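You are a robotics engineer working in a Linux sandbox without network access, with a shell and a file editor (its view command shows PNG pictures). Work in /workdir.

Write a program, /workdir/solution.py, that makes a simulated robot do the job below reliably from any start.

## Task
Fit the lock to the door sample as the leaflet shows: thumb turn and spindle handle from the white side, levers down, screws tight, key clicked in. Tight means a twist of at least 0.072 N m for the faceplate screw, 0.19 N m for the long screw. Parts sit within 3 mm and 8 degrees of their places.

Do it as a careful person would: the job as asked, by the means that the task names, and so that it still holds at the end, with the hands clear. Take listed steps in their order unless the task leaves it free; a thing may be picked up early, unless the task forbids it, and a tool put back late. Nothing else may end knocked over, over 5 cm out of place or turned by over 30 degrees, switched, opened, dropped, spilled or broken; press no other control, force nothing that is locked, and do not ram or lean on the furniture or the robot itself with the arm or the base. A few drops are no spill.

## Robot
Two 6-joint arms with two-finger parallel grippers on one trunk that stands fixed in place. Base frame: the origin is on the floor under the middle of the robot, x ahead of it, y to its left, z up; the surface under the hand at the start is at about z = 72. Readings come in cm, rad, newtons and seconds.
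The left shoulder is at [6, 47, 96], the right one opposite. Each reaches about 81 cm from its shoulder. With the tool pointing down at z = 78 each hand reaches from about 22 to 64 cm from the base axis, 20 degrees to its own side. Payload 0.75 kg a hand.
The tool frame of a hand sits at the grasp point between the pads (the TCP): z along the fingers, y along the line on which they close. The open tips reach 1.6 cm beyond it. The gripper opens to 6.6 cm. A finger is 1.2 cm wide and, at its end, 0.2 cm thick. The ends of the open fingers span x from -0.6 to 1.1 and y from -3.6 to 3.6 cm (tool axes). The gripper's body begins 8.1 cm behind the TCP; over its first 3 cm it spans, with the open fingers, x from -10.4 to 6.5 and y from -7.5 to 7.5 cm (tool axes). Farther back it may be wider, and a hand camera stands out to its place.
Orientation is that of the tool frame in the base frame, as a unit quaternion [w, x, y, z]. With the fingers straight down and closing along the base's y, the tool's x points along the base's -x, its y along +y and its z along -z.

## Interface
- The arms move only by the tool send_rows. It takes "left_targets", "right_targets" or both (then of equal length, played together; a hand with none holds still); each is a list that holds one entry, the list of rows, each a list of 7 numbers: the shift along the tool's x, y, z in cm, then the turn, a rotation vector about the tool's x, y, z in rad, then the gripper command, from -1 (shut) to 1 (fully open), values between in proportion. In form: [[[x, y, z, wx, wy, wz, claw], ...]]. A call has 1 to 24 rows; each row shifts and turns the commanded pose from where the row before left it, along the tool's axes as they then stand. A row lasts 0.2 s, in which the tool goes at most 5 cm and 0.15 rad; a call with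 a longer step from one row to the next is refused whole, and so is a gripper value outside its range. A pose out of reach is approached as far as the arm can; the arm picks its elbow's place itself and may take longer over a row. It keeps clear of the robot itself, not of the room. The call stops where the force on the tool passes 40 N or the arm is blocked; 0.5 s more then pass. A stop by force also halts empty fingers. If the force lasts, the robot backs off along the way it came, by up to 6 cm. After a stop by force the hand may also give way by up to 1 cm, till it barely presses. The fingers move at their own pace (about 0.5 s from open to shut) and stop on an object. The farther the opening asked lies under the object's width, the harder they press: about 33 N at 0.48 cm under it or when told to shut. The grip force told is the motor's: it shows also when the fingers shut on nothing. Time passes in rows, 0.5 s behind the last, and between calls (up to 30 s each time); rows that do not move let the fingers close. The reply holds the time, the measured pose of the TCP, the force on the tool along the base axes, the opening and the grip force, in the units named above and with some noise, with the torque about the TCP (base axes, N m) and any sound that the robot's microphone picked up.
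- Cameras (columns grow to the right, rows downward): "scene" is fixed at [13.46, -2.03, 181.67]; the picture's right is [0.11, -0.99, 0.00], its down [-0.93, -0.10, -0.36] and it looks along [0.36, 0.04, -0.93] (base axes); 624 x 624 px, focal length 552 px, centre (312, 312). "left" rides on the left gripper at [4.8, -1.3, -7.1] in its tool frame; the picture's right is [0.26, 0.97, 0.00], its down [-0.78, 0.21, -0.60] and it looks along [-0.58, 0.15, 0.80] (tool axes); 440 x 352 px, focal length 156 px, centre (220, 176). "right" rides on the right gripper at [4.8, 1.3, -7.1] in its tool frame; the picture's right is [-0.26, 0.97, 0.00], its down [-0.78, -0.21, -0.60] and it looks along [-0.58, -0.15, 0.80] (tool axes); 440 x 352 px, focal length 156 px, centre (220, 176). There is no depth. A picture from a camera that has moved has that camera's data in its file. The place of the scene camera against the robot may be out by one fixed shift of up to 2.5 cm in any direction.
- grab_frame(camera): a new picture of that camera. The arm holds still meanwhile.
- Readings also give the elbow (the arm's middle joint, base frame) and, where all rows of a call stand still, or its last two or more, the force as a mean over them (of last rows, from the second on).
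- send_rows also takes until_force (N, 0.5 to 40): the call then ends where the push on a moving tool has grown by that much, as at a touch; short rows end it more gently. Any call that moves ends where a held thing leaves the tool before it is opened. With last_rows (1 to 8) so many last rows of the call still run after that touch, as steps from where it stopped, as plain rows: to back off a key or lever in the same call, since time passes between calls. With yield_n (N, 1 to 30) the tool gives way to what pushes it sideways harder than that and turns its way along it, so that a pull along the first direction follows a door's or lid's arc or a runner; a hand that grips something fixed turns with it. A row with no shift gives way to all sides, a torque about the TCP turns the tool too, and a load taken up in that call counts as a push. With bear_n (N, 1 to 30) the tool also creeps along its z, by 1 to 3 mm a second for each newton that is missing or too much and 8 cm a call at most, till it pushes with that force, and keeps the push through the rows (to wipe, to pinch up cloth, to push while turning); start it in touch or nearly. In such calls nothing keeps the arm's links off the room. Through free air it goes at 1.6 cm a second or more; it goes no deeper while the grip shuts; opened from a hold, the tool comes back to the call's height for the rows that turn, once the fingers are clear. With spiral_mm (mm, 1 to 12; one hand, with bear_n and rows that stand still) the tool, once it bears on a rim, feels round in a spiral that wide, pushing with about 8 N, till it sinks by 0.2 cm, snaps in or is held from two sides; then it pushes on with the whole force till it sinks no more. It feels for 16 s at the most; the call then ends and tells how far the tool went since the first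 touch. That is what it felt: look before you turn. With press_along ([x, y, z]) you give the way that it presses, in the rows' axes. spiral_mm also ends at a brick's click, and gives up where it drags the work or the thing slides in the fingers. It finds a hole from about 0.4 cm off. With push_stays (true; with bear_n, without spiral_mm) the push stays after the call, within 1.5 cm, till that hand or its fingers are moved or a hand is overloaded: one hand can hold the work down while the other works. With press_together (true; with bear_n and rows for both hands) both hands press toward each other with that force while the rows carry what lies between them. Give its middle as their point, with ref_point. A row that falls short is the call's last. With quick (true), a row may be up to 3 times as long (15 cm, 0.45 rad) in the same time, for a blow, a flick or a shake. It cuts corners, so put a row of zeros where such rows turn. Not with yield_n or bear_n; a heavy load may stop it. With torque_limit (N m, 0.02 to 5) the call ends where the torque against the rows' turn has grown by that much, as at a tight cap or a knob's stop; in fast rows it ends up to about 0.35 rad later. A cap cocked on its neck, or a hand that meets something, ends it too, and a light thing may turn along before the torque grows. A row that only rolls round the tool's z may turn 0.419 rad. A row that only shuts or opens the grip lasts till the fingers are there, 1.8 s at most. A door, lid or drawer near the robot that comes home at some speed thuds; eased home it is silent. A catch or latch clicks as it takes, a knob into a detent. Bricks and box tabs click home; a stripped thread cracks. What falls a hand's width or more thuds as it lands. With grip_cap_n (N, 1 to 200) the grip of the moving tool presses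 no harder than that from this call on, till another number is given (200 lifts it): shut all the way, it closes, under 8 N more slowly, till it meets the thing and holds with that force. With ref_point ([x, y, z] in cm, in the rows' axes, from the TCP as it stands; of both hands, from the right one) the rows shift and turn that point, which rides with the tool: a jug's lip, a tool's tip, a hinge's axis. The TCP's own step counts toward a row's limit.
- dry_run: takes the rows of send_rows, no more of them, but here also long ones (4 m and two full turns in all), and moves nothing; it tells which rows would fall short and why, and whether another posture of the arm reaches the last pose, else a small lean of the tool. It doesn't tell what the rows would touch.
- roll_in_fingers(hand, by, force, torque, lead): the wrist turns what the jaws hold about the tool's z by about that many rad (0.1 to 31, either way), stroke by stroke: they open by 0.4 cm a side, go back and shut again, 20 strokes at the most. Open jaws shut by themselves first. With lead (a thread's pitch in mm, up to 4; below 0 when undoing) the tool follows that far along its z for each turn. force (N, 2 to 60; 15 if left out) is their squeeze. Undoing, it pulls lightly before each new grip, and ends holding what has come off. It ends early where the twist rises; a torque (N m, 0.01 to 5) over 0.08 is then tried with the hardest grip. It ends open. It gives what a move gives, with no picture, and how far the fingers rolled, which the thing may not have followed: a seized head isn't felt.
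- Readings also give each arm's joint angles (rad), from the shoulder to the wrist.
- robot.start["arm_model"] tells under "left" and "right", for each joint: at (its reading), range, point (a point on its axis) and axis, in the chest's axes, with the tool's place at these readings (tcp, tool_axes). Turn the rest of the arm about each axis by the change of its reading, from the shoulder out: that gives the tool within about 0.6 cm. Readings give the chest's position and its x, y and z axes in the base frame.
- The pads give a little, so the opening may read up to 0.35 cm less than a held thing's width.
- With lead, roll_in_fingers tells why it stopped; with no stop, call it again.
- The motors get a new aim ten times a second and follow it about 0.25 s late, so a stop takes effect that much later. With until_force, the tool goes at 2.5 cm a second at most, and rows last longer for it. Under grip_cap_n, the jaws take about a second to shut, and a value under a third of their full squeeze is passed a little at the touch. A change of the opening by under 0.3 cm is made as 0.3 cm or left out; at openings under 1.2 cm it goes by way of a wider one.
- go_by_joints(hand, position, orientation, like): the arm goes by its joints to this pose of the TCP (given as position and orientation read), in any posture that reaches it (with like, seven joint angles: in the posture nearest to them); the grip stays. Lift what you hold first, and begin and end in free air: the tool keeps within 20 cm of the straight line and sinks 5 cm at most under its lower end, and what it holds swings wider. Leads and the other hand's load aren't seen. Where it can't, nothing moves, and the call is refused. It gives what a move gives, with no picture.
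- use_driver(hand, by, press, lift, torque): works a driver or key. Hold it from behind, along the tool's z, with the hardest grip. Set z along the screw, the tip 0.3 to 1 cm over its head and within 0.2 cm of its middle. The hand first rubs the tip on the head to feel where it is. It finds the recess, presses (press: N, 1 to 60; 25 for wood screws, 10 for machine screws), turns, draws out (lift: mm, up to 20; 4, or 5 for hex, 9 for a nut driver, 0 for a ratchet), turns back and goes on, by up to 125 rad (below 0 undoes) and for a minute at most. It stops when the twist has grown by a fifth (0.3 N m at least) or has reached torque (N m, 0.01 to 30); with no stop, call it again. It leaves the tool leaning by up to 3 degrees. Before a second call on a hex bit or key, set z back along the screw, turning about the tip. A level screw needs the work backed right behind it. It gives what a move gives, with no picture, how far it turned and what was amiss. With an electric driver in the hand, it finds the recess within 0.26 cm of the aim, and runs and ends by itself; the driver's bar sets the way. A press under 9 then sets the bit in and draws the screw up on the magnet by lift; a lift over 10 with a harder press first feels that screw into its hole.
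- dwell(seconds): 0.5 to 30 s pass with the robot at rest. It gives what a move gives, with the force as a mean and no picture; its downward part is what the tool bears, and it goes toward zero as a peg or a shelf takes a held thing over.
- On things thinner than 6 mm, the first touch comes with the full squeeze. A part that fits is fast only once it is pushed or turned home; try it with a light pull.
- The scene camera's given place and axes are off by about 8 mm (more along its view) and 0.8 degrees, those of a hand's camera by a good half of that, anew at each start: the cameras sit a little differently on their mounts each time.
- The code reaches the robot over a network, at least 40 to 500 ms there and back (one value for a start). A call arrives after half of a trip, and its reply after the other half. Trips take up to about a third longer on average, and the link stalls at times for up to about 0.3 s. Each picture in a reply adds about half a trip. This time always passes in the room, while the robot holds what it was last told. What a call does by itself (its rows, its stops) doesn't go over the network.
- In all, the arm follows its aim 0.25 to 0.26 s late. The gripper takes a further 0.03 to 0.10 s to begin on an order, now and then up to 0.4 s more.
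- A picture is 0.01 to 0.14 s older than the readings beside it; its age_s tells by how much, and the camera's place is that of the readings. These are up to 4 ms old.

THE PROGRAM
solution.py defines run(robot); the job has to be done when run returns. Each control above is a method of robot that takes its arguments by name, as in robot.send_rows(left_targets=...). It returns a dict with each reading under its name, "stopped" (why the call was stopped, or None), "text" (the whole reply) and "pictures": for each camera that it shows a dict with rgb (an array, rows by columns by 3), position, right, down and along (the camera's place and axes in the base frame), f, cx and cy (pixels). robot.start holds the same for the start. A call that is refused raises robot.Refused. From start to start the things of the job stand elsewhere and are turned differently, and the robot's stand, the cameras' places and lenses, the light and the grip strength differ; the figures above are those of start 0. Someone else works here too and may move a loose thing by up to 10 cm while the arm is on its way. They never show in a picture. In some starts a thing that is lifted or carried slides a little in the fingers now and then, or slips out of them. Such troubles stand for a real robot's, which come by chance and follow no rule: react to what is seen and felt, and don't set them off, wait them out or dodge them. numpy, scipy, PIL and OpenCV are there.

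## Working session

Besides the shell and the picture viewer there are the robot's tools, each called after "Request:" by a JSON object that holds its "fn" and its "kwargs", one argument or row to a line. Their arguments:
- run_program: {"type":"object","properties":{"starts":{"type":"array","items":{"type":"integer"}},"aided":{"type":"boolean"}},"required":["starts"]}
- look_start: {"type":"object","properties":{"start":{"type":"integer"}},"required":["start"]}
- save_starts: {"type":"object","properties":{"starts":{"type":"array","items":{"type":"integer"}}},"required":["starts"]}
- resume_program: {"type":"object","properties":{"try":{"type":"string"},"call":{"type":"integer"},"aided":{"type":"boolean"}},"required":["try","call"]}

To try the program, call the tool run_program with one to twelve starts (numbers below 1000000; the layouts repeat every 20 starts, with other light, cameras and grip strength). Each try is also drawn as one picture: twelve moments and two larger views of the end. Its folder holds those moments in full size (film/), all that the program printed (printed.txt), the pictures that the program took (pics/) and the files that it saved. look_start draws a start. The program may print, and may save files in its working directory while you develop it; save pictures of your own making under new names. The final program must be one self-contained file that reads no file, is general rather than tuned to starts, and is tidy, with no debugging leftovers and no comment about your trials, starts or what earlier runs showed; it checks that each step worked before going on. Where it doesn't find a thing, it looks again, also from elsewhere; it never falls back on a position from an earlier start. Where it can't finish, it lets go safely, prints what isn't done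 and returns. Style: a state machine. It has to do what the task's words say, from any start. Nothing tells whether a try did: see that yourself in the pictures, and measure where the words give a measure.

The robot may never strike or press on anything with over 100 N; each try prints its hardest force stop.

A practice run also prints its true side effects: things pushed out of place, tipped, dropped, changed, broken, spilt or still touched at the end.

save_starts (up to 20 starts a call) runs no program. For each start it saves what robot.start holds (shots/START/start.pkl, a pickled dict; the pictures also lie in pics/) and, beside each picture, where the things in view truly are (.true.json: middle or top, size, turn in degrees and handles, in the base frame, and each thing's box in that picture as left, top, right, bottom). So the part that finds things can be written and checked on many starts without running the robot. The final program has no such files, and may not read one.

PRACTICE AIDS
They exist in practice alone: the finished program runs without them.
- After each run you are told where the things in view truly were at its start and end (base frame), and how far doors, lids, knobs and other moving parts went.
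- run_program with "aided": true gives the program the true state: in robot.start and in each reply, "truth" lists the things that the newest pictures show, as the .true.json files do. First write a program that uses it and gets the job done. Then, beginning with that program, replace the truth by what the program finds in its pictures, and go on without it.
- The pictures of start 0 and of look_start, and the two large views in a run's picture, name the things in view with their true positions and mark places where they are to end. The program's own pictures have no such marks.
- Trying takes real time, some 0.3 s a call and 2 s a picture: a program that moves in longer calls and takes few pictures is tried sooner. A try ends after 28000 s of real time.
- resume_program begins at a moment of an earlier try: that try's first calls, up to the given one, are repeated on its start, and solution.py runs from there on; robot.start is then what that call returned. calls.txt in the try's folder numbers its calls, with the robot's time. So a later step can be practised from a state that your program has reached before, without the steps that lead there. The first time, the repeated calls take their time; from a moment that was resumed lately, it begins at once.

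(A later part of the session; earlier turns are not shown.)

```bash
cd /workdir && cat src/60_grasps.py src/70_bench.py
```

```text
# ----------------------------------------------------------------------------
# Grasps: which to take, and how to change one by way of the other hand.
# ----------------------------------------------------------------------------

STANDOFF = 3.5
GRASP = np.dtype([("pose", float, (4, 4)), ("width", float), ("opening", float), ("cost", float), ("final", bool)])


def pinches(point, normal, width, costs, depth=1.0, is_round=False, step=10, final=False):
    """Grasps all round a point, which lies so deep between the fingers. They close along the normal, or
    across it if it is a round bar's axis; `costs` tells for each angle by which they may come askew.
    A final grasp is one with which the part can be put in."""
    skews, angles, sides = (v.ravel() for v in np.meshgrid(list(costs), np.arange(0, 360, step), (1, -1)))
    frame = axes(normal, X if abs(normal[0]) < 0.9 else Y)
    z = (frame @ spin(2, angles * DEG) @ spin(1, -skews * DEG))[..., 0]
    y = sides[:, None] * unit(np.cross(normal, z) if is_round else normal - z * (z @ normal)[:, None])
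    grasps = np.zeros(len(z), GRASP)
    grasps["pose"] = np.eye(4)
    grasps["pose"][:, :3, :3] = np.stack([np.cross(y, z), y, z], 2)
    grasps["pose"][:, :3, 3] = point - grasps["pose"][:, :3, :3] @ [FINGERTIP[0], 0, depth]
    grasps["width"], grasps["opening"], grasps["final"] = width, min(1.1 * width + 1.1, 6.6), final
    grasps["cost"] = [costs[skew] for skew in skews]
    return grasps


def askew(most, step, price, base=0.0):
    return {angle: base + price * abs(angle) for angle in range(-most, most + 1, step)}


def leading(point, way, width, depth=1.0):
    """Final grasps that lead a part along a level way: square to it, from above and behind, the camera on top."""
    grasps = pinches(point, X, width, askew(8, 4, 0.15), depth, step=5, final=True)
    up, along = grasps["pose"][:, 2, 0], grasps["pose"][:, :3, 2]
    pitch = np.arctan2(-along[:, 2], along @ way) / DEG
    grasps["cost"] += 0.05 * np.abs(pitch - 35)
    return grasps[(up > 0) & (pitch > 18) & (pitch < 62)]


class Part(Thing):
    """A thing that the hands can take with these grasps. It is so heavy about its centre, and may lie
    on the bench in these stances."""

    def __init__(self, scene, name, shape, grasps, stances, weight=0.0, centre=(0, 0, 0)):
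        super().__init__(scene, name, shape)
        self.stances, self.weight, self.centre = stances, weight, centre
        self.taken, self.mishaps = None, 0      # the last grasp, and the troubles since it was picked up
        grasps = np.concatenate(grasps)
        path = np.stack([grasps["pose"] @ pose(-back * Z) for back in (0, 1, 2, STANDOFF)])
        room = gaps(hands(path, grasps["opening"]), HAND_RADII, shape.solids).min(0)
        grasps["cost"] += 2 * np.maximum(0.5 - room, 0)
        self.grasps = grasps[room > 0.1]

    @property
    def bearer(self):
        return next((arm for arm in self.scene.arms if arm.load is self), None)

    @property
    def held(self):
        """The grasp as it is now, in an array of one."""
        grasps = np.array([self.taken])
        grasps["pose"] = inverse(self.local)
        grasps["final"] = self.grasps["final"][self.like(grasps[0], 22)].any()
        return grasps

    @contextmanager
    def trying(self, grasp):
        """A grasp with which something fails stays dearer, so that the next attempt differs."""
        alike = self.like(grasp, 15)
        self.grasps["cost"][alike] += 1
        yield
        self.grasps["cost"][alike] -= 1

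    def like(self, grasp, angle):
        """Which of the part's grasps lie near to this one."""
        change = inverse(grasp["pose"]) @ self.grasps["pose"]
        return ((np.linalg.norm(change[:, :3, 3], axis=1) < 1.2)
                & (np.trace(change, axis1=1, axis2=2) > 2 + 2 * np.cos(angle * DEG)))


def rate(arm, part, grasps, places, least=0.0, without=()):
    """For each grasp: how well the arm can follow the part through these places and draw back from
    the last, and the postures for that."""
    poses = grasps["pose"]
    joints = arm.solve(np.stack([*(where @ poses for where in places), places[-1] @ poses @ pose(-STANDOFF * Z)], 1))
    valid = (leeway(joints).min(-1) > 0.02) & (np.nan_to_num(np.abs(np.diff(joints, axis=-2))).max((-1, -2)) < 1.2)
    gap = np.full(valid.shape, -1.0)
    if valid.any():
        openings = grasps["opening"][np.nonzero(valid)[1], None]
        gap[valid] = arm.clearance(joints[valid], [part, *without], openings, laden=False, alone=True).min(-1)
    merit = np.where(gap > least, ease(joints).min(-1) + 2 * np.minimum(gap, 0.5) + 0.5 * np.minimum(gap, 2), -np.inf)
    return merit.max(0) - grasps["cost"], joints[merit.argmax(0), np.arange(len(grasps))]


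def best_of(merits, count):
    order = np.argsort(-merits)[:count]
    return order[np.isfinite(merits[order])]


def concord(these, those):
    """For each pair of grasps, how well two hands can be at a part by them at once, both shut and open."""
    angle = np.arccos(np.clip(these["pose"][:, :3, 2] @ those["pose"][:, :3, 2].T, -1, 1)) / DEG
    room = np.where(angle > 85, 2.5, 0)
    for jaws in ("width", "opening"):
        others = hands(those["pose"], those[jaws])
        for row, hand in zip(room, hands(these["pose"], these[jaws])):
            apart = row > 0.5
            distances = (cdist(others[apart].reshape(-1, 3), hand) - HAND_RADII).min(1)
            row[apart] = np.minimum((distances.reshape(-1, len(HAND_RADII)) - HAND_RADII).min(1), row[apart])
    return np.where(room > 0.5, room + 2 * np.minimum(room, 1) - 0.02 * np.abs(angle - 120), -np.inf)


def meeting(part, giver, held, grasp):
    """Postures in which one hand shows the part and the other stands before it, if it can be with
    both cameras looking down and a heavy part upright; and their merit."""
    count, taker = 5000, giver.other
    places = np.tile(np.eye(4), (count, 1, 1))
    places[:, :3, :3] = Rotation.from_quat(RANDOM.normal(size=(count, 4))).as_matrix()
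    middles = RANDOM.uniform((37, -12, 94), (48, 12, 110), (count, 3))
    places[:, :3, 3] = middles - places[:, :3, :3] @ (held["pose"][:3, 3] + grasp["pose"][:3, 3]) / 2
    merit, choices = -0.04 * (middles[:, 2] - 94) + 8 * (part.weight > 2) * (places[:, 2, 2] - 1), []
    for arm, tools in ((giver, places[:, None] @ held["pose"]),
                       (taker, places[:, None] @ grasp["pose"] @ [np.eye(4), pose(-STANDOFF * Z)])):
        joints = arm.solve(tools)
        merits = np.where(leeway(joints).min(-1) > 0.08, ease(joints).min(-1), -np.inf)
        choices.append(joints[merits.argmax(0), np.arange(count)])
        merit += merits.max(0) + 3 * np.minimum(-(tools[:, 0] @ arm.camera.local)[:, 2, 2], 0.75)
    for i in best_of(merit, 40):
        showing, taking = choices[0][i, 0], choices[1][i]
        (first, radii), (second, _) = (giver.balls(showing, held["opening"], False),
                                       taker.balls(taking[0], grasp["opening"], False))
        balls = part.shape.balls(places[i])
        if min(giver.clearance(showing, [part], laden=False, alone=True),
               taker.clearance(taking, [part], laden=False, alone=True).min(),
               gaps(balls[:, :3], balls[:, 3], part.scene.solids([part]))) > 2.5 \
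                and (cdist(first, second) - radii - radii[:, None]).min() > 0.6:
            return merit[i], showing, taking[1]
    return -np.inf, None, None


def relay(part, bearer, starts, start_merits, arm, end_merits):
    """The best row of grasps, hand after hand, from one of the starts to a good one of the arm."""
    first, last = best_of(start_merits, 80), best_of(end_merits, 20)
    if not len(first) or not len(last):
        return None
    starts, ends = starts[first], part.grasps[last]
    if bearer is not arm:
        merit = start_merits[first, None] + concord(starts, ends) + end_merits[last]
        rows = [(merit.flat[k], [starts[k // len(ends)], ends[k % len(ends)]]) for k in best_of(merit.ravel(), 10)]
    else:
        before = start_merits[first, None] + concord(starts, part.grasps)
        after = end_merits[last, None] + concord(ends, part.grasps)
        merit = before.max(0) + after.max(0) - part.grasps["cost"]
        rows = [(merit[k], [starts[before[:, k].argmax()], part.grasps[k], ends[after[:, k].argmax()]])
                for k in best_of(merit, 40)[::2]]
    arms = [bearer, bearer.other]
    merits = np.array([merit + sum(meeting(part, *step)[0] for step in zip(arms, row, row[1:])) for merit, row in rows])
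    return next((rows[k][1] for k in best_of(merits, 1)), None)


class Course:
    """The straight way by which a part goes home. Seats and way are in the frame of the parent;
    the part's tip comes to the hole when it is `entry` short of its seat."""

    def __init__(self, part, parent, seats, way, tip, entry, hover=2.5, snaps=False):
        self.part, self.parent, self.seats, self.seat, self.snaps = part, parent, seats, seats[0], snaps
        self.along, self.tip, self.entry, self.hover = way, np.array(tip, float), entry, entry + hover
        self.trim = np.zeros(6)

    @property
    def way(self):
        return self.parent.pose[:3, :3] @ self.along

    @property
    def frame(self):
        return axes(self.way, X)

    def place(self, short, seat=None):
        return self.parent.pose @ pose(-short * self.along) @ (self.seat if seat is None else seat)

    def tool(self, short, aside=(0, 0)):
        return shifted(self.place(short) @ inverse(self.part.local), self.frame[:, :2] @ aside)

    def miss(self):
        """Where the tip is against its seat: across the way in two directions, and along it."""
        return (place(self.part.pose, self.tip) - place(self.place(0), self.tip)) @ self.frame

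    @property
    def short(self):
        return -self.miss()[2]

    @property
    def astray(self):
        return np.linalg.norm(self.miss()[:2])

    @property
    def engaged(self):
        """Whether the tip is in the hole."""
        return self.part.known and self.astray < 0.7 and -1.5 < self.short < self.entry - 0.3

    def is_home(self, near):
        """Whether the part has snapped in, if it is one that does, or else lies so near to its seat."""
        return self.part.scene.snapped and self.short < 0.8 if self.snaps else self.short < near

    def rate(self, arm, grasps, least=0.0):
        """For each grasp the merit of the best seat, that seat's number, and the posture before it."""
        final = grasps["final"]
        merits, joints = np.full((len(self.seats), len(grasps)), -np.inf), np.zeros((len(self.seats), len(grasps), 5, 6))
        for i, seat in enumerate(self.seats):
            places = [self.place(short, seat) for short in (self.hover, self.entry, self.entry / 2, 0)]
            merits[i, final], joints[i, final] = rate(arm, self.part, grasps[final], places, least)
        best = merits.argmax(0)
        return merits.max(0), best, joints[best, np.arange(len(grasps)), 0]


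# ----------------------------------------------------------------------------
# The things on the bench, and how they are found.
# ----------------------------------------------------------------------------

HAND_DOWN = np.array([0.3, 0.3, 1.3, 0, 1.5, 0.3])
LOOKOUTS = np.array([(33, 20, 0.05, 0.4), (36, 39, 0.05, 0.1), (54, 36, 0.2, 0.1),      # x, y, lean, turn inward
                     (52, 21, 0.22, 0.1), (43, 27, 0.15, 0.1)])


def lying(where, shift, angle):
    """Doubt about a thing that stands on the bench, in its own axes."""
    return doubt([shift, shift, 0.03], [0.1, 0.1, angle], where[:3, :3].T)


def spun(where, count=18):
    return [where @ pose(rotation=turn(Z * 2 * np.pi * i / count)) for i in range(count)]


def tipped(height, axis, *angles):
    return [pose(height * Z, turn(axis * angle * DEG)) for angle in angles]


def upright(where):
    """The pose on the bench under a pose, with its heading."""
    return pose(flat(where[:3, 3]) + BENCH * Z, turn(Z * heading(where)))


class Bench:
    def __init__(self, robot):
        self.robot, self.scene, self.pictures = robot, Scene(), []
        scene = self.scene
        self.left, self.right = Arm(robot, scene, "left"), Arm(robot, scene, "right")

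        grasps = [pinches((x, 0, DOOR_TOP - 1.6), Y, 3.94, {0: 0}) for x in (-10, -6, -3, 0, 3)]
        self.door = Part(scene, "door sample", door_shape(), grasps, [])

        grasps = [pinches((-0.385, 0, 1.15), X, 3.53, askew(16, 8, 0.2), 0.9, step=5, final=True)]
        self.lock = Part(scene, "lock", lock_shape(), grasps, tipped(1.1, X, -86.4, 86.4), 4.0, (0, 0, -3))

        grasps = [leading((0, 4.8, 0), -Y, 3.1), pinches((0, 4.8, 0), X, 3.1, askew(36, 12, 0.15, 1)),
                  *(pinches((-0.84, y, 0), X, 3.2, askew(42, 14, 0.1, 0.5), 0.8, step=15) for y in (-1.9, 1.7))]
        self.cylinder = Part(scene, "cylinder", cylinder_shape(), grasps, tipped(1.0, Y, -14, 194), 1.0)

        head, middle = (0, -1.8, 0), (0, -0.15, 0)
        grasps = [leading(head, Y, 2.55), pinches(head, Z, 0.74, askew(24, 24, 0.05, 4), step=15),
                  pinches(head, X, 2.55, {-24: 8, 24: 8, **askew(12, 12, 0.15, 0.5)}),
                  pinches(head, X, 2.55, {-24: 10, 24: 10, **askew(12, 12, 0.15, 3)}, 1.35),
                  pinches(middle, Y, 5.4, {0: 2}, 0.6, step=5), pinches(middle, Y, 5.4, {-9: 3.5, 9: 3.5}, 0.2),
                  pinches(middle, Y, 5.4, {0: 7}, 1.3),
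                  *(pinches((0, y, 0), Z, 0.22, {0: 0.5}, 1.1, step=15) for y in (0.9, 1.6))]
        self.key = Part(scene, "key", key_shape(), grasps, tipped(0.38, Y, 0) + tipped(1.25, Y, 90))

        tilts = {0: 0.5, -10: 0, -16: 0.5, -22: 1}
        grasps = np.concatenate([pinches((0, 0, z), Z, 4.3, tilts, 0.9, True, 9) for z in (13.8, 15.5, 17.5)])
        poses = grasps["pose"]
        grasps["cost"] += 0.2 * poses[:, 2, 3] + 5 * np.abs(poses[:, :2, 1]).min(1)
        grasps["final"] = poses[:, 2, 0] > 0
        self.driver = Part(scene, "driver", driver_shape(), [grasps], spun(*tipped(2.1, Y, 90), 4), 3.0, (0, 0, 15))

        tilts = {0: 2, -15: 1, -30: 0, -38: 0.4, -46: 0.8}
        grasps = pinches((0, 0, -0.1), Z, 0.8, tilts, 1.25, True, 15, final=True)
        grasps["cost"] += 1.5 * (grasps["pose"][:, 2, 0] > 0)
        self.screws = [Part(scene, name, screw_shape(length), [grasps], tipped(0.41, Y, 87)) for name, length, _ in SCREWS]

        grasps = [leading((0, NECK - BEND, -BEND), -Y, 1.65, 1.6),
                  *(pinches((0, NECK, z), Z, 1.7, askew(30, 15, 0.04, cost + depth), depth, True, 15)
                    for z, cost in ((-2.6, 0), (-5.5, 0.3), (-8.5, 1)) for depth in (0.4, 0.95))]
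        stances = tipped(TUBE, Y, -90, 90)
        self.spindle = Part(scene, "spindle handle", handle_shape(True), grasps, stances, 1.5, (0, 2.8, -3.5))
        self.socket = Part(scene, "socket handle", handle_shape(False), grasps, stances, 1.3, (0, 4, -4))

        self.stand = Thing(scene, "screw stand", stand_shape())
        for screw, (_, _, position) in zip(self.screws, SCREWS):
            screw.reset(self.stand, pose(position), doubt(0.02, [0.5, 0.5, 0]))
        self.leaflet = Thing(scene, "leaflet", leaflet_shape())
        self.block = Thing(scene, "tool block", tool_block_shape())
        self.rests = {
            self.lock: (Thing(scene, "holder", block_shape((-5, -3, 0), (5, 3, 4))), 8.3),
            self.cylinder: (Thing(scene, "rest", rest_shape([(-3.5, -3.7), (2.5, 4.3)], [(-2.5, -2.2), (-0.8, 2.2)])), 2.5),
            self.key: (Thing(scene, "rest", rest_shape([(-2, -2.7), (2, 2.3)], [(-0.8, -2.6), (0.8, -0.5)])), 2.4),
            self.driver: (self.block, 0.6)}
        self.fingers = Thing(scene, "fingers", Shape())
        for arm in scene.arms:
            self.check_camera(arm, robot.start["pictures"][arm.name])

    @property
    def free_arms(self):
        return [arm for arm in self.scene.arms if arm.load is None]

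    def check_camera(self, arm, data):
        """The fingers show how the camera sits on the hand."""
        self.fingers.shape = finger_shape(arm.opening)
        self.fingers.reset(arm.tool, np.eye(4), doubt(0.005, 0.02))
        self.scene.sight({arm: Picture(data, arm.camera.pose)}, self.fingers)

    def see(self, arms, *things):
        """Takes a picture with each of the arms; returns those of the things that they show."""
        views = {arm: arm.look() for arm in arms}
        return [thing for thing in things if self.scene.sight(views, thing)]

    @staticmethod
    def watch(arm, points, direction, distance, coming=()):
        arm.travel(arm.vantage(np.asarray(points), direction, distance, coming))

    @staticmethod
    def park(arm):
        arm.travel(arm.nearest(pose((34, -40 * arm.sense, 108), axes(-Z, -X)), HAND_DOWN))

    def survey(self):
        """The free arms take pictures of the whole bench, each time from slightly other places."""
        self.pictures = []
        for arm in self.free_arms:
            arm.grip(6.6)
            for x, y, lean, inward in LOOKOUTS + RANDOM.uniform(-1, 1, LOOKOUTS.shape) * (2, 2, 0.02, 0.1):
                rotation = turn(Z * inward * arm.sense) @ axes((lean, 0, -1), -X)
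                with suppress(Trouble):
                    arm.travel(arm.nearest(pose((x, -y * arm.sense, 103), rotation), HAND_DOWN))
                    picture = arm.look()
                    if self.door.known and self.scene.sight({arm: picture}, self.door):
                        picture.camera = arm.camera.pose
                    self.pictures.append(picture)
            self.park(arm)

    def note(self, thing, where, shift, angle):
        """Takes a thing to stand at a pose, as measured against the door; and with it what it rests on or bears."""
        anchor = None if thing is self.door else self.door
        thing.reset(anchor, where if anchor is None else inverse(anchor.pose) @ where, lying(where, shift, angle))
        thing.hand_to(None)
        thing.known, thing.play = True, lying(where, 0.4, 1.5) if anchor is None else lying(where, 1, 5)
        if thing in self.rests and where[2, 2] > 0.99 and abs(where[2, 3] - BENCH - self.rests[thing][1]) < 0.2:
            rest, height = self.rests[thing]
            rest.reset(thing, pose(-height * Z), lying(np.eye(4), 0.1, 1))
            rest.known = True
        elif thing in (self.lock, self.cylinder, *self.screws):
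            thing.loosen(doubt(0.1, 4))
        if thing is self.driver:
            thing.loosen(doubt(0, [0.8, 0.8, 0], lever=-4 * Z))
        for screw in self.screws:
            screw.known |= screw.parent is thing

    def guises(self, thing):
        """The ways in which a thing may be met with: shape, stances, and by how many degrees it may be turned."""
        level, swing = pose(rotation=turn(Z * heading(thing.pose))), 30 if thing.known else 60
        if thing is self.stand:
            return [(stand_shape([screw for screw in self.screws if screw.parent is thing]), [shifted(level, 4.5 * Z)], swing)]
        if thing is self.door:
            return [(door_shape(self.lock.parent is thing, self.right.load is not None), [level], 30)]
        if thing is self.leaflet:
            return [(thing.shape, [level], 30)]
        guises = [(thing.shape, thing.stances, 180)]
        if thing in self.rests:
            rest, height = self.rests[thing]
            shape = thing.shape.joined(rest.shape, pose(-height * Z)) if thing is self.driver else thing.shape
            guises.append((shape, [pose(height * Z)], 180))
        return guises

    def locate(self, thing, anew=True):
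        """Finds a thing anywhere on the bench, in new pictures or first, as it stands at the outset, in the last ones."""
        guises, thing.known = self.guises(thing), False
        apart = doubt(1.5, 3) if self.scene.floor > BENCH and thing is self.door else doubt(0.25, 0.7)
        for again in (anew, True):
            if again:
                self.survey()
            where = Search(self.pictures, self.scene.solids(thing.borne)).find(guises if again else guises[-1:], apart)
            if where is not None:
                return self.note(thing, where, 1.5 if thing is self.door else 0.5, 3)
        raise Trouble(f"the {thing.name} is nowhere to be seen")

    def inspect(self, thing, arms):
        """The nearer of the arms has a close look at a thing; tells whether it is there."""
        things = [thing.parent, thing] if thing.parent in (self.stand, self.door) else [thing]
        points = (self.stand if thing.parent is self.stand else thing).outline()
        arm = min(arms, key=lambda arm: arm.span(points.mean(0)))
        toward = unit(flat(points.mean(0) - arm.shoulder[:3, 3]))
        self.watch(arm, points, toward - (0.5 if points[:, 2].max() > BENCH + 12 else 1.3) * Z,
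                   7 + 0.5 * np.ptp(points, axis=0).max())
        return thing in self.see([arm], *things)

    def examine(self, thing, arms):
        """Makes sure where a thing is."""
        if not (thing.known and any(self.inspect(thing, arms) for _ in range(2))):
            if thing.parent is not self.door:
                self.locate(self.stand if thing.parent is self.stand else thing)
            if not self.inspect(thing, arms):
                thing.hand_to(None)
                raise Trouble(f"the {thing.name} is not where it was")

    def confirm(self, part, arms):
        """Makes sure that a part is on the door, from where the arms are or else by a close look of the first."""
        if part not in self.see(arms, self.door, part):
            self.examine(part, arms[:1])

    def gauge_door(self, low=False):
        """The free arms look at the door from their side, which also shows them their own errors."""
        for arm in self.free_arms:
            points = place(self.door.pose, [(x, y, z) for x in (-12, 0, 12) for y in (-2, 2) for z in (12, DOOR_TOP)])
            self.watch(arm, points, (0.1, 0.9 * arm.sense, -0.3) if low else (0.3, 0.6 * arm.sense, -0.7), 20 if low else 24)
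            seen = self.see([arm], self.door)
            self.park(arm)
            if not seen:
                return False
        return True

    def find_door(self):
        if not (self.door.known and self.gauge_door()):
            self.locate(self.door)
            if not self.gauge_door():
                raise Trouble("the door sample is not where it seemed")

    def find_things(self):
        """Tall things come first, as they hide others."""
        for frame in self.scene.frames:
            if isinstance(frame, Thing):
                frame.known = frame is self.door
        self.survey()
        for thing in (self.leaflet, self.driver, self.lock, self.cylinder, self.key, self.spindle, self.socket, self.stand):
            self.locate(thing, anew=False)
        self.scene.floor, self.pictures = BENCH, []
        self.gauge_door(low=True)
```

```bash
cd /workdir && cat src/75_hands.py src/78_fitting.py
```

```text
# ----------------------------------------------------------------------------
# Taking, handing over and letting go.
# ----------------------------------------------------------------------------

class Handling(Bench):
    course = None       # that of the part that was fetched last

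    def clasp(self, arm, part, grasp, standoff):
        """Goes to the standoff, looks, closes in and shuts the fingers on a part."""
        giver, seated = part.bearer, part.parent is self.door
        with part.trying(grasp):
            arm.grip(grasp["opening"])
            arm.travel(standoff)
            for back in (1.8, 0.0):
                if not self.see([arm] if giver is None else [arm, giver], *[self.door] * seated, part):
                    raise Trouble(f"the {part.name} is not where it was")
                ahead = part.pose @ grasp["pose"] @ pose(-back * Z)
                if np.linalg.norm(difference(ahead @ pose(-1.8 * Z), arm.tool.pose)[:3]) > 2:
                    raise Trouble(f"the {part.name} has moved")
                arm.line(ahead)
            arm.settle(part.pose @ grasp["pose"], doubt(0.12, 1.5), tries=4)
            if not -min(0.5, 0.6 * grasp["width"]) < arm.grip(0) - grasp["width"] < 0.6:
                raise Trouble(f"the fingers missed the {part.name}")

    def brace(self, arm, part, point):
        """Grips a part where it stands, in line with a point, to hold it against the other hand."""
        merits, joints = rate(arm, part, part.grasps, [part.pose])
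        merits -= 0.4 * np.linalg.norm(np.cross(place(part.pose, part.grasps["pose"][:, :3, 3]) - point, Y), axis=1)
        for choice in best_of(merits, 60):
            grasp = part.grasps[choice]
            if arm.clearance(joints[choice], [part], grasp["opening"]).min() > 0.5:
                self.clasp(arm, part, grasp, joints[choice, -1])
                arm.backing = arm.tool.pose
                return
        raise Trouble(f"the {arm.name} hand finds no hold on the {part.name}")

    @staticmethod
    def withdraw(arm):
        """Takes a hand that bears nothing away from what it touches."""
        arm.backing = None
        arm.rest()
        if arm.claw == -1:
            arm.grip(arm.opening + 1.5)
        arm.back_off()

    def take(self, arm, part, grasp, standoff):
        """Takes a part from where it is, be it in the other hand."""
        giver = part.bearer
        self.clasp(arm, part, grasp, standoff)
        if part in self.rests and self.rests[part][0].parent is part:
            self.rests[part][0].hand_to(None)
        part.hand_to(arm.tool)
        arm.load, hand = part, inverse(part.local)
        lever = -place(hand, FINGERTIP)
        part.loosen(doubt([0.06, 0.12, 0.06], 3, hand[:3, :3], lever))
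        part.play = doubt([0.3, 0.05, 0.3], [6, 8, 6], hand[:3, :3], lever)
        given, part.taken = part.taken, grasp.copy()
        if giver is not None:
            giver.load = None
            giver.grip(given["opening"])
            giver.back_off()

    def check_hold(self, arm, eyes=(), marks=()):
        """Sees where the marks are, and how the load lies in the hand now."""
        part = arm.load
        seen = self.see([arm, *eyes], *marks, part) if arm.holds else []
        if part not in seen:
            raise Trouble(f"the {part.name} has slipped")
        if marks and marks[0] not in seen:
            raise Trouble(f"the {marks[0].name} is not where it was")

    def regain(self, arm):
        """Looks for the load in the fingers, however it has swung or rolled there; tells whether it is found."""
        part, eye, options = arm.load, arm.other, []
        with suppress(Trouble):
            self.watch(eye, part.outline(), unit(part.pose[:3, 3] - eye.shoulder[:3, 3]) - 0.4 * Z, 18)
        views, local = {arm: arm.look(), eye: eye.look()}, part.local
        as_wide = part.grasps[np.abs(part.grasps["width"] - arm.opening) < 0.35]
        if not arm.holds and len(as_wide):
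            part.taken = as_wide[np.trace(local[:3, :3] @ as_wide["pose"][:, :3, :3], axis1=1, axis2=2).argmax()]
            local = inverse(part.taken["pose"])
        for angle in range(-90, 91, 15):
            part.reset(arm.tool, pose(FINGERTIP, turn(Y * angle * DEG)) @ pose(-FINGERTIP) @ local, 3 * part.play)
            fit = self.scene.fit(views, part)[0]
            options.append((fit.support * fit.extent / (fit.extent + 5) - 0.001 * abs(angle), part.local))
        part.local = max(options, key=lambda option: option[0])[1]
        part.taken["width"] = arm.opening
        return self.scene.sight(views, part)

    @staticmethod
    def let_go(arm, parent=None):
        part = arm.load
        arm.relax()
        part.hand_to(parent)
        part.play, arm.load = None, None
        arm.grip(part.taken["opening"])
        arm.back_off()

    def lay_down(self, arm):
        """Lays the load on a free spot of the bench, as low as it can be brought."""
        part, count = arm.load, 3000
        tools, balls = np.tile(np.eye(4), (count, 1, 1)), part.shape.balls(part.local)
        tools[:, :3, :3] = Rotation.from_quat(RANDOM.normal(size=(count, 4))).as_matrix()
        tools[:, 2, 3] = BENCH + 0.1 - (place(tools, balls[:, :3])[..., 2] - balls[:, 3]).min(1)
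        tools[:, :2, 3] = RANDOM.uniform((44, 15), (62, 42), (count, 2)) * [1, -arm.sense]
        joints = arm.solve(np.stack([pose(4 * Z) @ tools, tools, tools @ pose(-STANDOFF * Z)], 1))
        merits = np.where(leeway(joints).min(-1) > 0.1, -place(tools, balls[:, :3])[..., 2].mean(1), -np.inf)
        for choice in best_of(merits.ravel(), 400):
            tool, way = tools[choice % count], joints[divmod(choice, count)]
            if gaps(place(tool, balls[:, :3]), balls[:, 3], self.scene.solids([part])) > 3 \
                    and arm.clearance(way, opening=part.taken["opening"], laden=False).min() > 0.2:
                arm.travel(way[0], pace=3)
                arm.line(tool, free=False)
                self.let_go(arm)
                part.known = False
                return
        raise Trouble(f"there is no room to lay the {part.name} down")

    @staticmethod
    def first_grasp(part, arm, end_merits, lift):
        """How to take a part up: if it can be with a grasp that suits its end, else with one that leads there."""
        places = [shifted(part.pose, lift * Z), part.pose]
        for least in (0, -0.4):
            rated = {hand: rate(hand, part, part.grasps, places, least) for hand in (arm, arm.other)}
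            for choice in best_of(rated[arm][0] + end_merits, 1):
                return arm, part, part.grasps[choice], rated[arm][1][choice, -1]
            for hand in (arm.other, arm) if lift else ():
                row = relay(part, hand, part.grasps, rated[hand][0], arm, end_merits)
                if row is not None:
                    return hand, part, row[0], rated[hand][1][part.grasps == row[0]][0, -1]
        raise Trouble(f"the hands find no way to take the {part.name}")

    def pick(self, part, arm, end_merits, lift):
        self.take(*self.first_grasp(part, arm, end_merits, lift))
        hand, part.mishaps = part.bearer, 0
        hand.line(shifted(hand.tool.pose, lift * Z), free=False)
        self.check_hold(hand)

    def hand_over(self, part, arm, end_merits):
        giver = part.bearer
        row = relay(part, giver, part.held, np.zeros(1), arm, end_merits)
        _, showing, standoff = meeting(part, giver, *row[:2]) if row else (0, None, None)
        self.park(giver.other)
        if showing is None:
            self.lay_down(giver)
            raise Trouble(f"the hands find no way to turn the {part.name} round")
        giver.travel(showing, pace=3)
        if not giver.holds:
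            raise Trouble(f"the {part.name} has slipped")
        self.take(giver.other, part, row[1], standoff)
        self.check_hold(giver.other, [giver])

    def fetch(self, arm, course, lift, tilt=180):
        """Gets the part into the arm's hand and, unless it is in its hole already, brings it before that."""
        part, self.course = course.part, course
        if part.bearer is None:
            self.examine(part, [arm] if course.engaged else self.free_arms)
        end_merits = course.rate(arm, part.grasps)[0]
        if part.bearer is None:
            self.pick(part, arm, end_merits, 0 if course.engaged else lift)
        for _ in range(5):
            merit, seat, posture = course.rate(arm, part.held, least=-0.2)
            course.seat = course.seats[seat[0]]
            if course.engaged:
                course.seat = min(course.seats, key=lambda seat: np.linalg.norm(difference(course.place(0, seat), part.pose)))
                return
            if part.bearer is arm and np.isfinite(merit[0]):
                self.park(arm.other)
                arm.travel(posture[0], pace=3, tilt=tilt)
                return
            self.hand_over(part, arm, end_merits)
        raise Trouble(f"the {part.name} does not come to lie right in the hand")


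# ----------------------------------------------------------------------------
# Putting a part into its hole.
# ----------------------------------------------------------------------------

SIDE_PUSH = 9.5     # for a harder one the aim would lead the soft waist so far that the arm counts as blocked


class Inserting(Handling):
    def oversee(self, course, distance):
        """Has the free arm watch the part and its hole, if it can, across the view of the hand that bears it."""
        eye, way = course.part.bearer.other, course.way
        balls = course.part.shape.balls(course.place(course.entry + 1))[:, :3]
        hole = place(course.place(course.entry), course.tip)
        across = unit(np.cross(way, hole - eye.other.camera.pose[:3, 3]))
        across *= np.sign(across @ (hole - eye.shoulder[:3, 3]))
        direction = across + 0.5 * way if way[2] < -0.5 else (0.8, 0.3 * way[1], -0.5)
        near = balls[np.linalg.norm(balls - hole, axis=1) < 0.8 * distance]
        points = np.vstack([near[::len(near) // 8 + 1], hole + np.outer((-2, 0, 0, 2), X)])
        tools = [course.tool(course.entry / 2), course.tool(0), course.tool(0) @ pose(-STANDOFF * Z)]
        try:
            self.watch(eye, points, direction, distance, [eye.other.nearest(tool, eye.other.joints) for tool in tools])
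        except Trouble:
            return []
        return [eye]

    def glance(self, course, eyes):
        """The hand that bears the part, and those that watch, see how it stands to the door."""
        marks = [self.door] * (course.parent.parent is self.door) + [course.parent]
        if self.lock.parent is self.door and course.way[2] < -0.5 and self.door in marks:
            marks.insert(1, self.lock)
        self.check_hold(course.part.bearer, eyes, marks)

    def creep(self, course, eyes, beyond, aside=(0, 0)):
        """Takes aim from 1 cm off and goes on slowly, one way, as if the tip went in by so much. On a level
        way the soft waist lets a tip that touches slide forward, so the aim lies on the hole's near side."""
        arm, slip = course.part.bearer, 0.18 * (abs(course.way[2]) < 0.5)
        aside = np.subtract(aside, (slip, 0))
        if course.short < course.entry + 0.3:
            arm.lean(course.tool(course.entry + 0.3, aside), -course.way)
        arm.line(course.tool(course.entry + 1, aside))
        self.glance(course, eyes)
        for short in (0.6, 0.25):
            arm.follow(arm.track([course.tool(course.entry + short, aside)]))
        arm.follow(arm.track([course.tool(course.entry - beyond - slip, aside)]), pace=0.06, free=False)

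    def enter(self, course, eyes, beyond):
        """Creeps up to the hole, time and again, until the tip goes in. Where a good aim fails, it aims aside."""
        aims = [(0, 0), (0, 0), (0, 0.07), (0, -0.07), (0.07, 0), (-0.07, 0), (0, 0.14), (0, -0.14)]
        self.glance(course, eyes)
        for attempt in range(12):
            if course.short < course.entry - beyond:
                return
            self.creep(course, eyes, beyond, aims[0])
            if attempt > 1 and course.short > course.entry - 0.55 * beyond and course.part not in self.screws:
                self.stir(course, 0.25, 1.5)
            if course.short < course.entry - 0.55 * beyond:
                return
            if np.linalg.norm(course.miss()[:2] - aims[0]) < 0.09:
                aims.append(aims.pop(0))
            course.part.loosen(0.05 * course.part.play)
        raise Trouble(f"the {course.part.name} does not go in")

    def stir(self, course, radius, force):
        """Leans the part on what stops it, leads it twice round its way and rocks it about that."""
        arm, tools = course.part.bearer, []
        axis, tool = pose(place(course.part.pose, course.tip), course.frame), course.tool(course.short)
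        for share in np.linspace(0, 1, 25)[1:]:
            size, angle = radius * np.sin(np.pi * share) ** 0.5, 4 * np.pi * share
            step = pose((size * np.cos(angle), size * np.sin(angle), 0.15), turn(Z * size * 0.2 * np.sin(1.5 * angle)))
            tools.append(axis @ step @ inverse(axis) @ tool)
        arm.target = arm.joints
        arm.follow(arm.track(tools), pace=0.6, force=force * course.way, free=False)

    def bear(self, course, stride, force):
        """Aims the part a stride further and pushes on it; a hand that backs the work pushes back."""
        arm = course.part.bearer
        if arm.other.backing is not None:
            arm.other.lean(arm.other.backing, -course.way, -min(force + 1, SIDE_PUSH + 0.5) * course.way)
        miss = difference(course.tool(course.short), arm.tool.pose)
        miss[:3] -= course.way * (miss[:3] @ course.way)
        course.trim = 0.75 * course.trim + 0.6 * miss / max(1, 2.5 * np.linalg.norm(miss[:3]), 25 * np.linalg.norm(miss[3:]))
        arm.lean(nudged(course.tool(course.short - stride), course.trim), course.way, force * course.way)

    def slide(self, course, near, limit=5.0, longest=0.8):
        """Slides a part that has gone in on to within `near` of its seat, and stirs it where it sticks."""
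        stride, force, patience = 0.3, 0.5, 3.0
        while course.short > near and patience > 0:
            before, most = course.short, limit * (0.6 if patience == 3 else 1)
            self.bear(course, stride, force)
            gain = before - course.short
            if gain < 0.08 and force >= most:
                force *= 0.7
                self.stir(course, 0.3 - 0.05 * patience, force)
                patience -= 0.2 if before - course.short > 0.1 else 1
            force = np.clip(force + np.clip(1.5 - 2 * gain / stride, -1, 1.5), 0, most)
            stride = np.clip(1.3 * gain + 0.1, 0.1, min(longest, course.short + 0.2))
        return course.short <= near

    def press(self, course, forces):
        """Pushes on a part by one force after the other, until it clicks or strays; tells whether it clicked."""
        clicks = self.scene.clicks
        for force in forces:
            self.bear(course, 0.1, force)
            if self.scene.clicks > clicks or course.astray > 0.3 + 0.02 * force:
                break
        return self.scene.clicks > clicks

    def squeeze(self, course):
        """Pushes a part against the backing hand. Until it snaps in, both hands then press harder and harder."""
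        arm, still = course.part.bearer, [[[0, 0, 0, 0, 0, 0, -1]] * 5]
        self.press(course, np.linspace(2, SIDE_PUSH, 5))
        for force in range(12, 26, 2):
            if self.scene.snapped or course.astray > 0.025 * force:
                return
            if arm.call(self.robot.send_rows, left_targets=still, right_targets=still,
                        bear_n=force, press_together=True)["stopped"]:
                arm.other.rest()
                arm.rest()
                return

    @staticmethod
    def ease_off(course):
        """Takes the push off. The joints are led nowhere, and a backing hand goes on leaning on the door,
        lest the hands pull the part out again."""
        arm = course.part.bearer
        if arm.other.backing is None:
            arm.relax()
        else:
            arm.other.relax(-SIDE_PUSH / 2 * course.way)
            arm.rest()

    def send_home(self, course, eyes, limit):
        """Slides and presses a part on by a force up to a limit, or squeezes it in; sees whether it is home."""
        arm, near = course.part.bearer, self.slide(course, 0.45, limit)
        if course.snaps and arm.other.backing is not None and course.short < 0.8:
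            self.squeeze(course)
        elif near:
            self.press(course, np.linspace(0, limit, 5)[1:])
        self.ease_off(course)
        self.door.loosen(lying(self.door.pose, 0.2, 0.7))
        self.see([arm, *eyes], self.door, course.parent, course.part)
        return course.is_home(0.15)

    def draw_bit(self, course):
        """Pulls lightly and turns back by degrees, as the twist that is left clamps the bit in the recess."""
        arm, seated, short = self.driver.bearer, self.driver.pose, course.short
        for angle in np.arange(0, 18, 1.5):
            arm.lean(nudged(seated, np.r_[0.8 * Z, angle * DEG * Z]) @ inverse(self.driver.local), Z)
            if course.short > short + 0.45:
                break
        arm.line(shifted(arm.tool.pose, 4 * Z), free=False)

    def draw_out(self, course):
        """Takes a part back from its hole, if a light pull does it."""
        arm = course.part.bearer
        if course.astray < 2 and -2 < course.short < course.entry + 0.5:
            if course.parent in self.screws:
                self.draw_bit(course)
            else:
                arm.haul(shifted(arm.tool.pose, (course.short - course.hover) * course.way), 6)
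                arm.relax()
```

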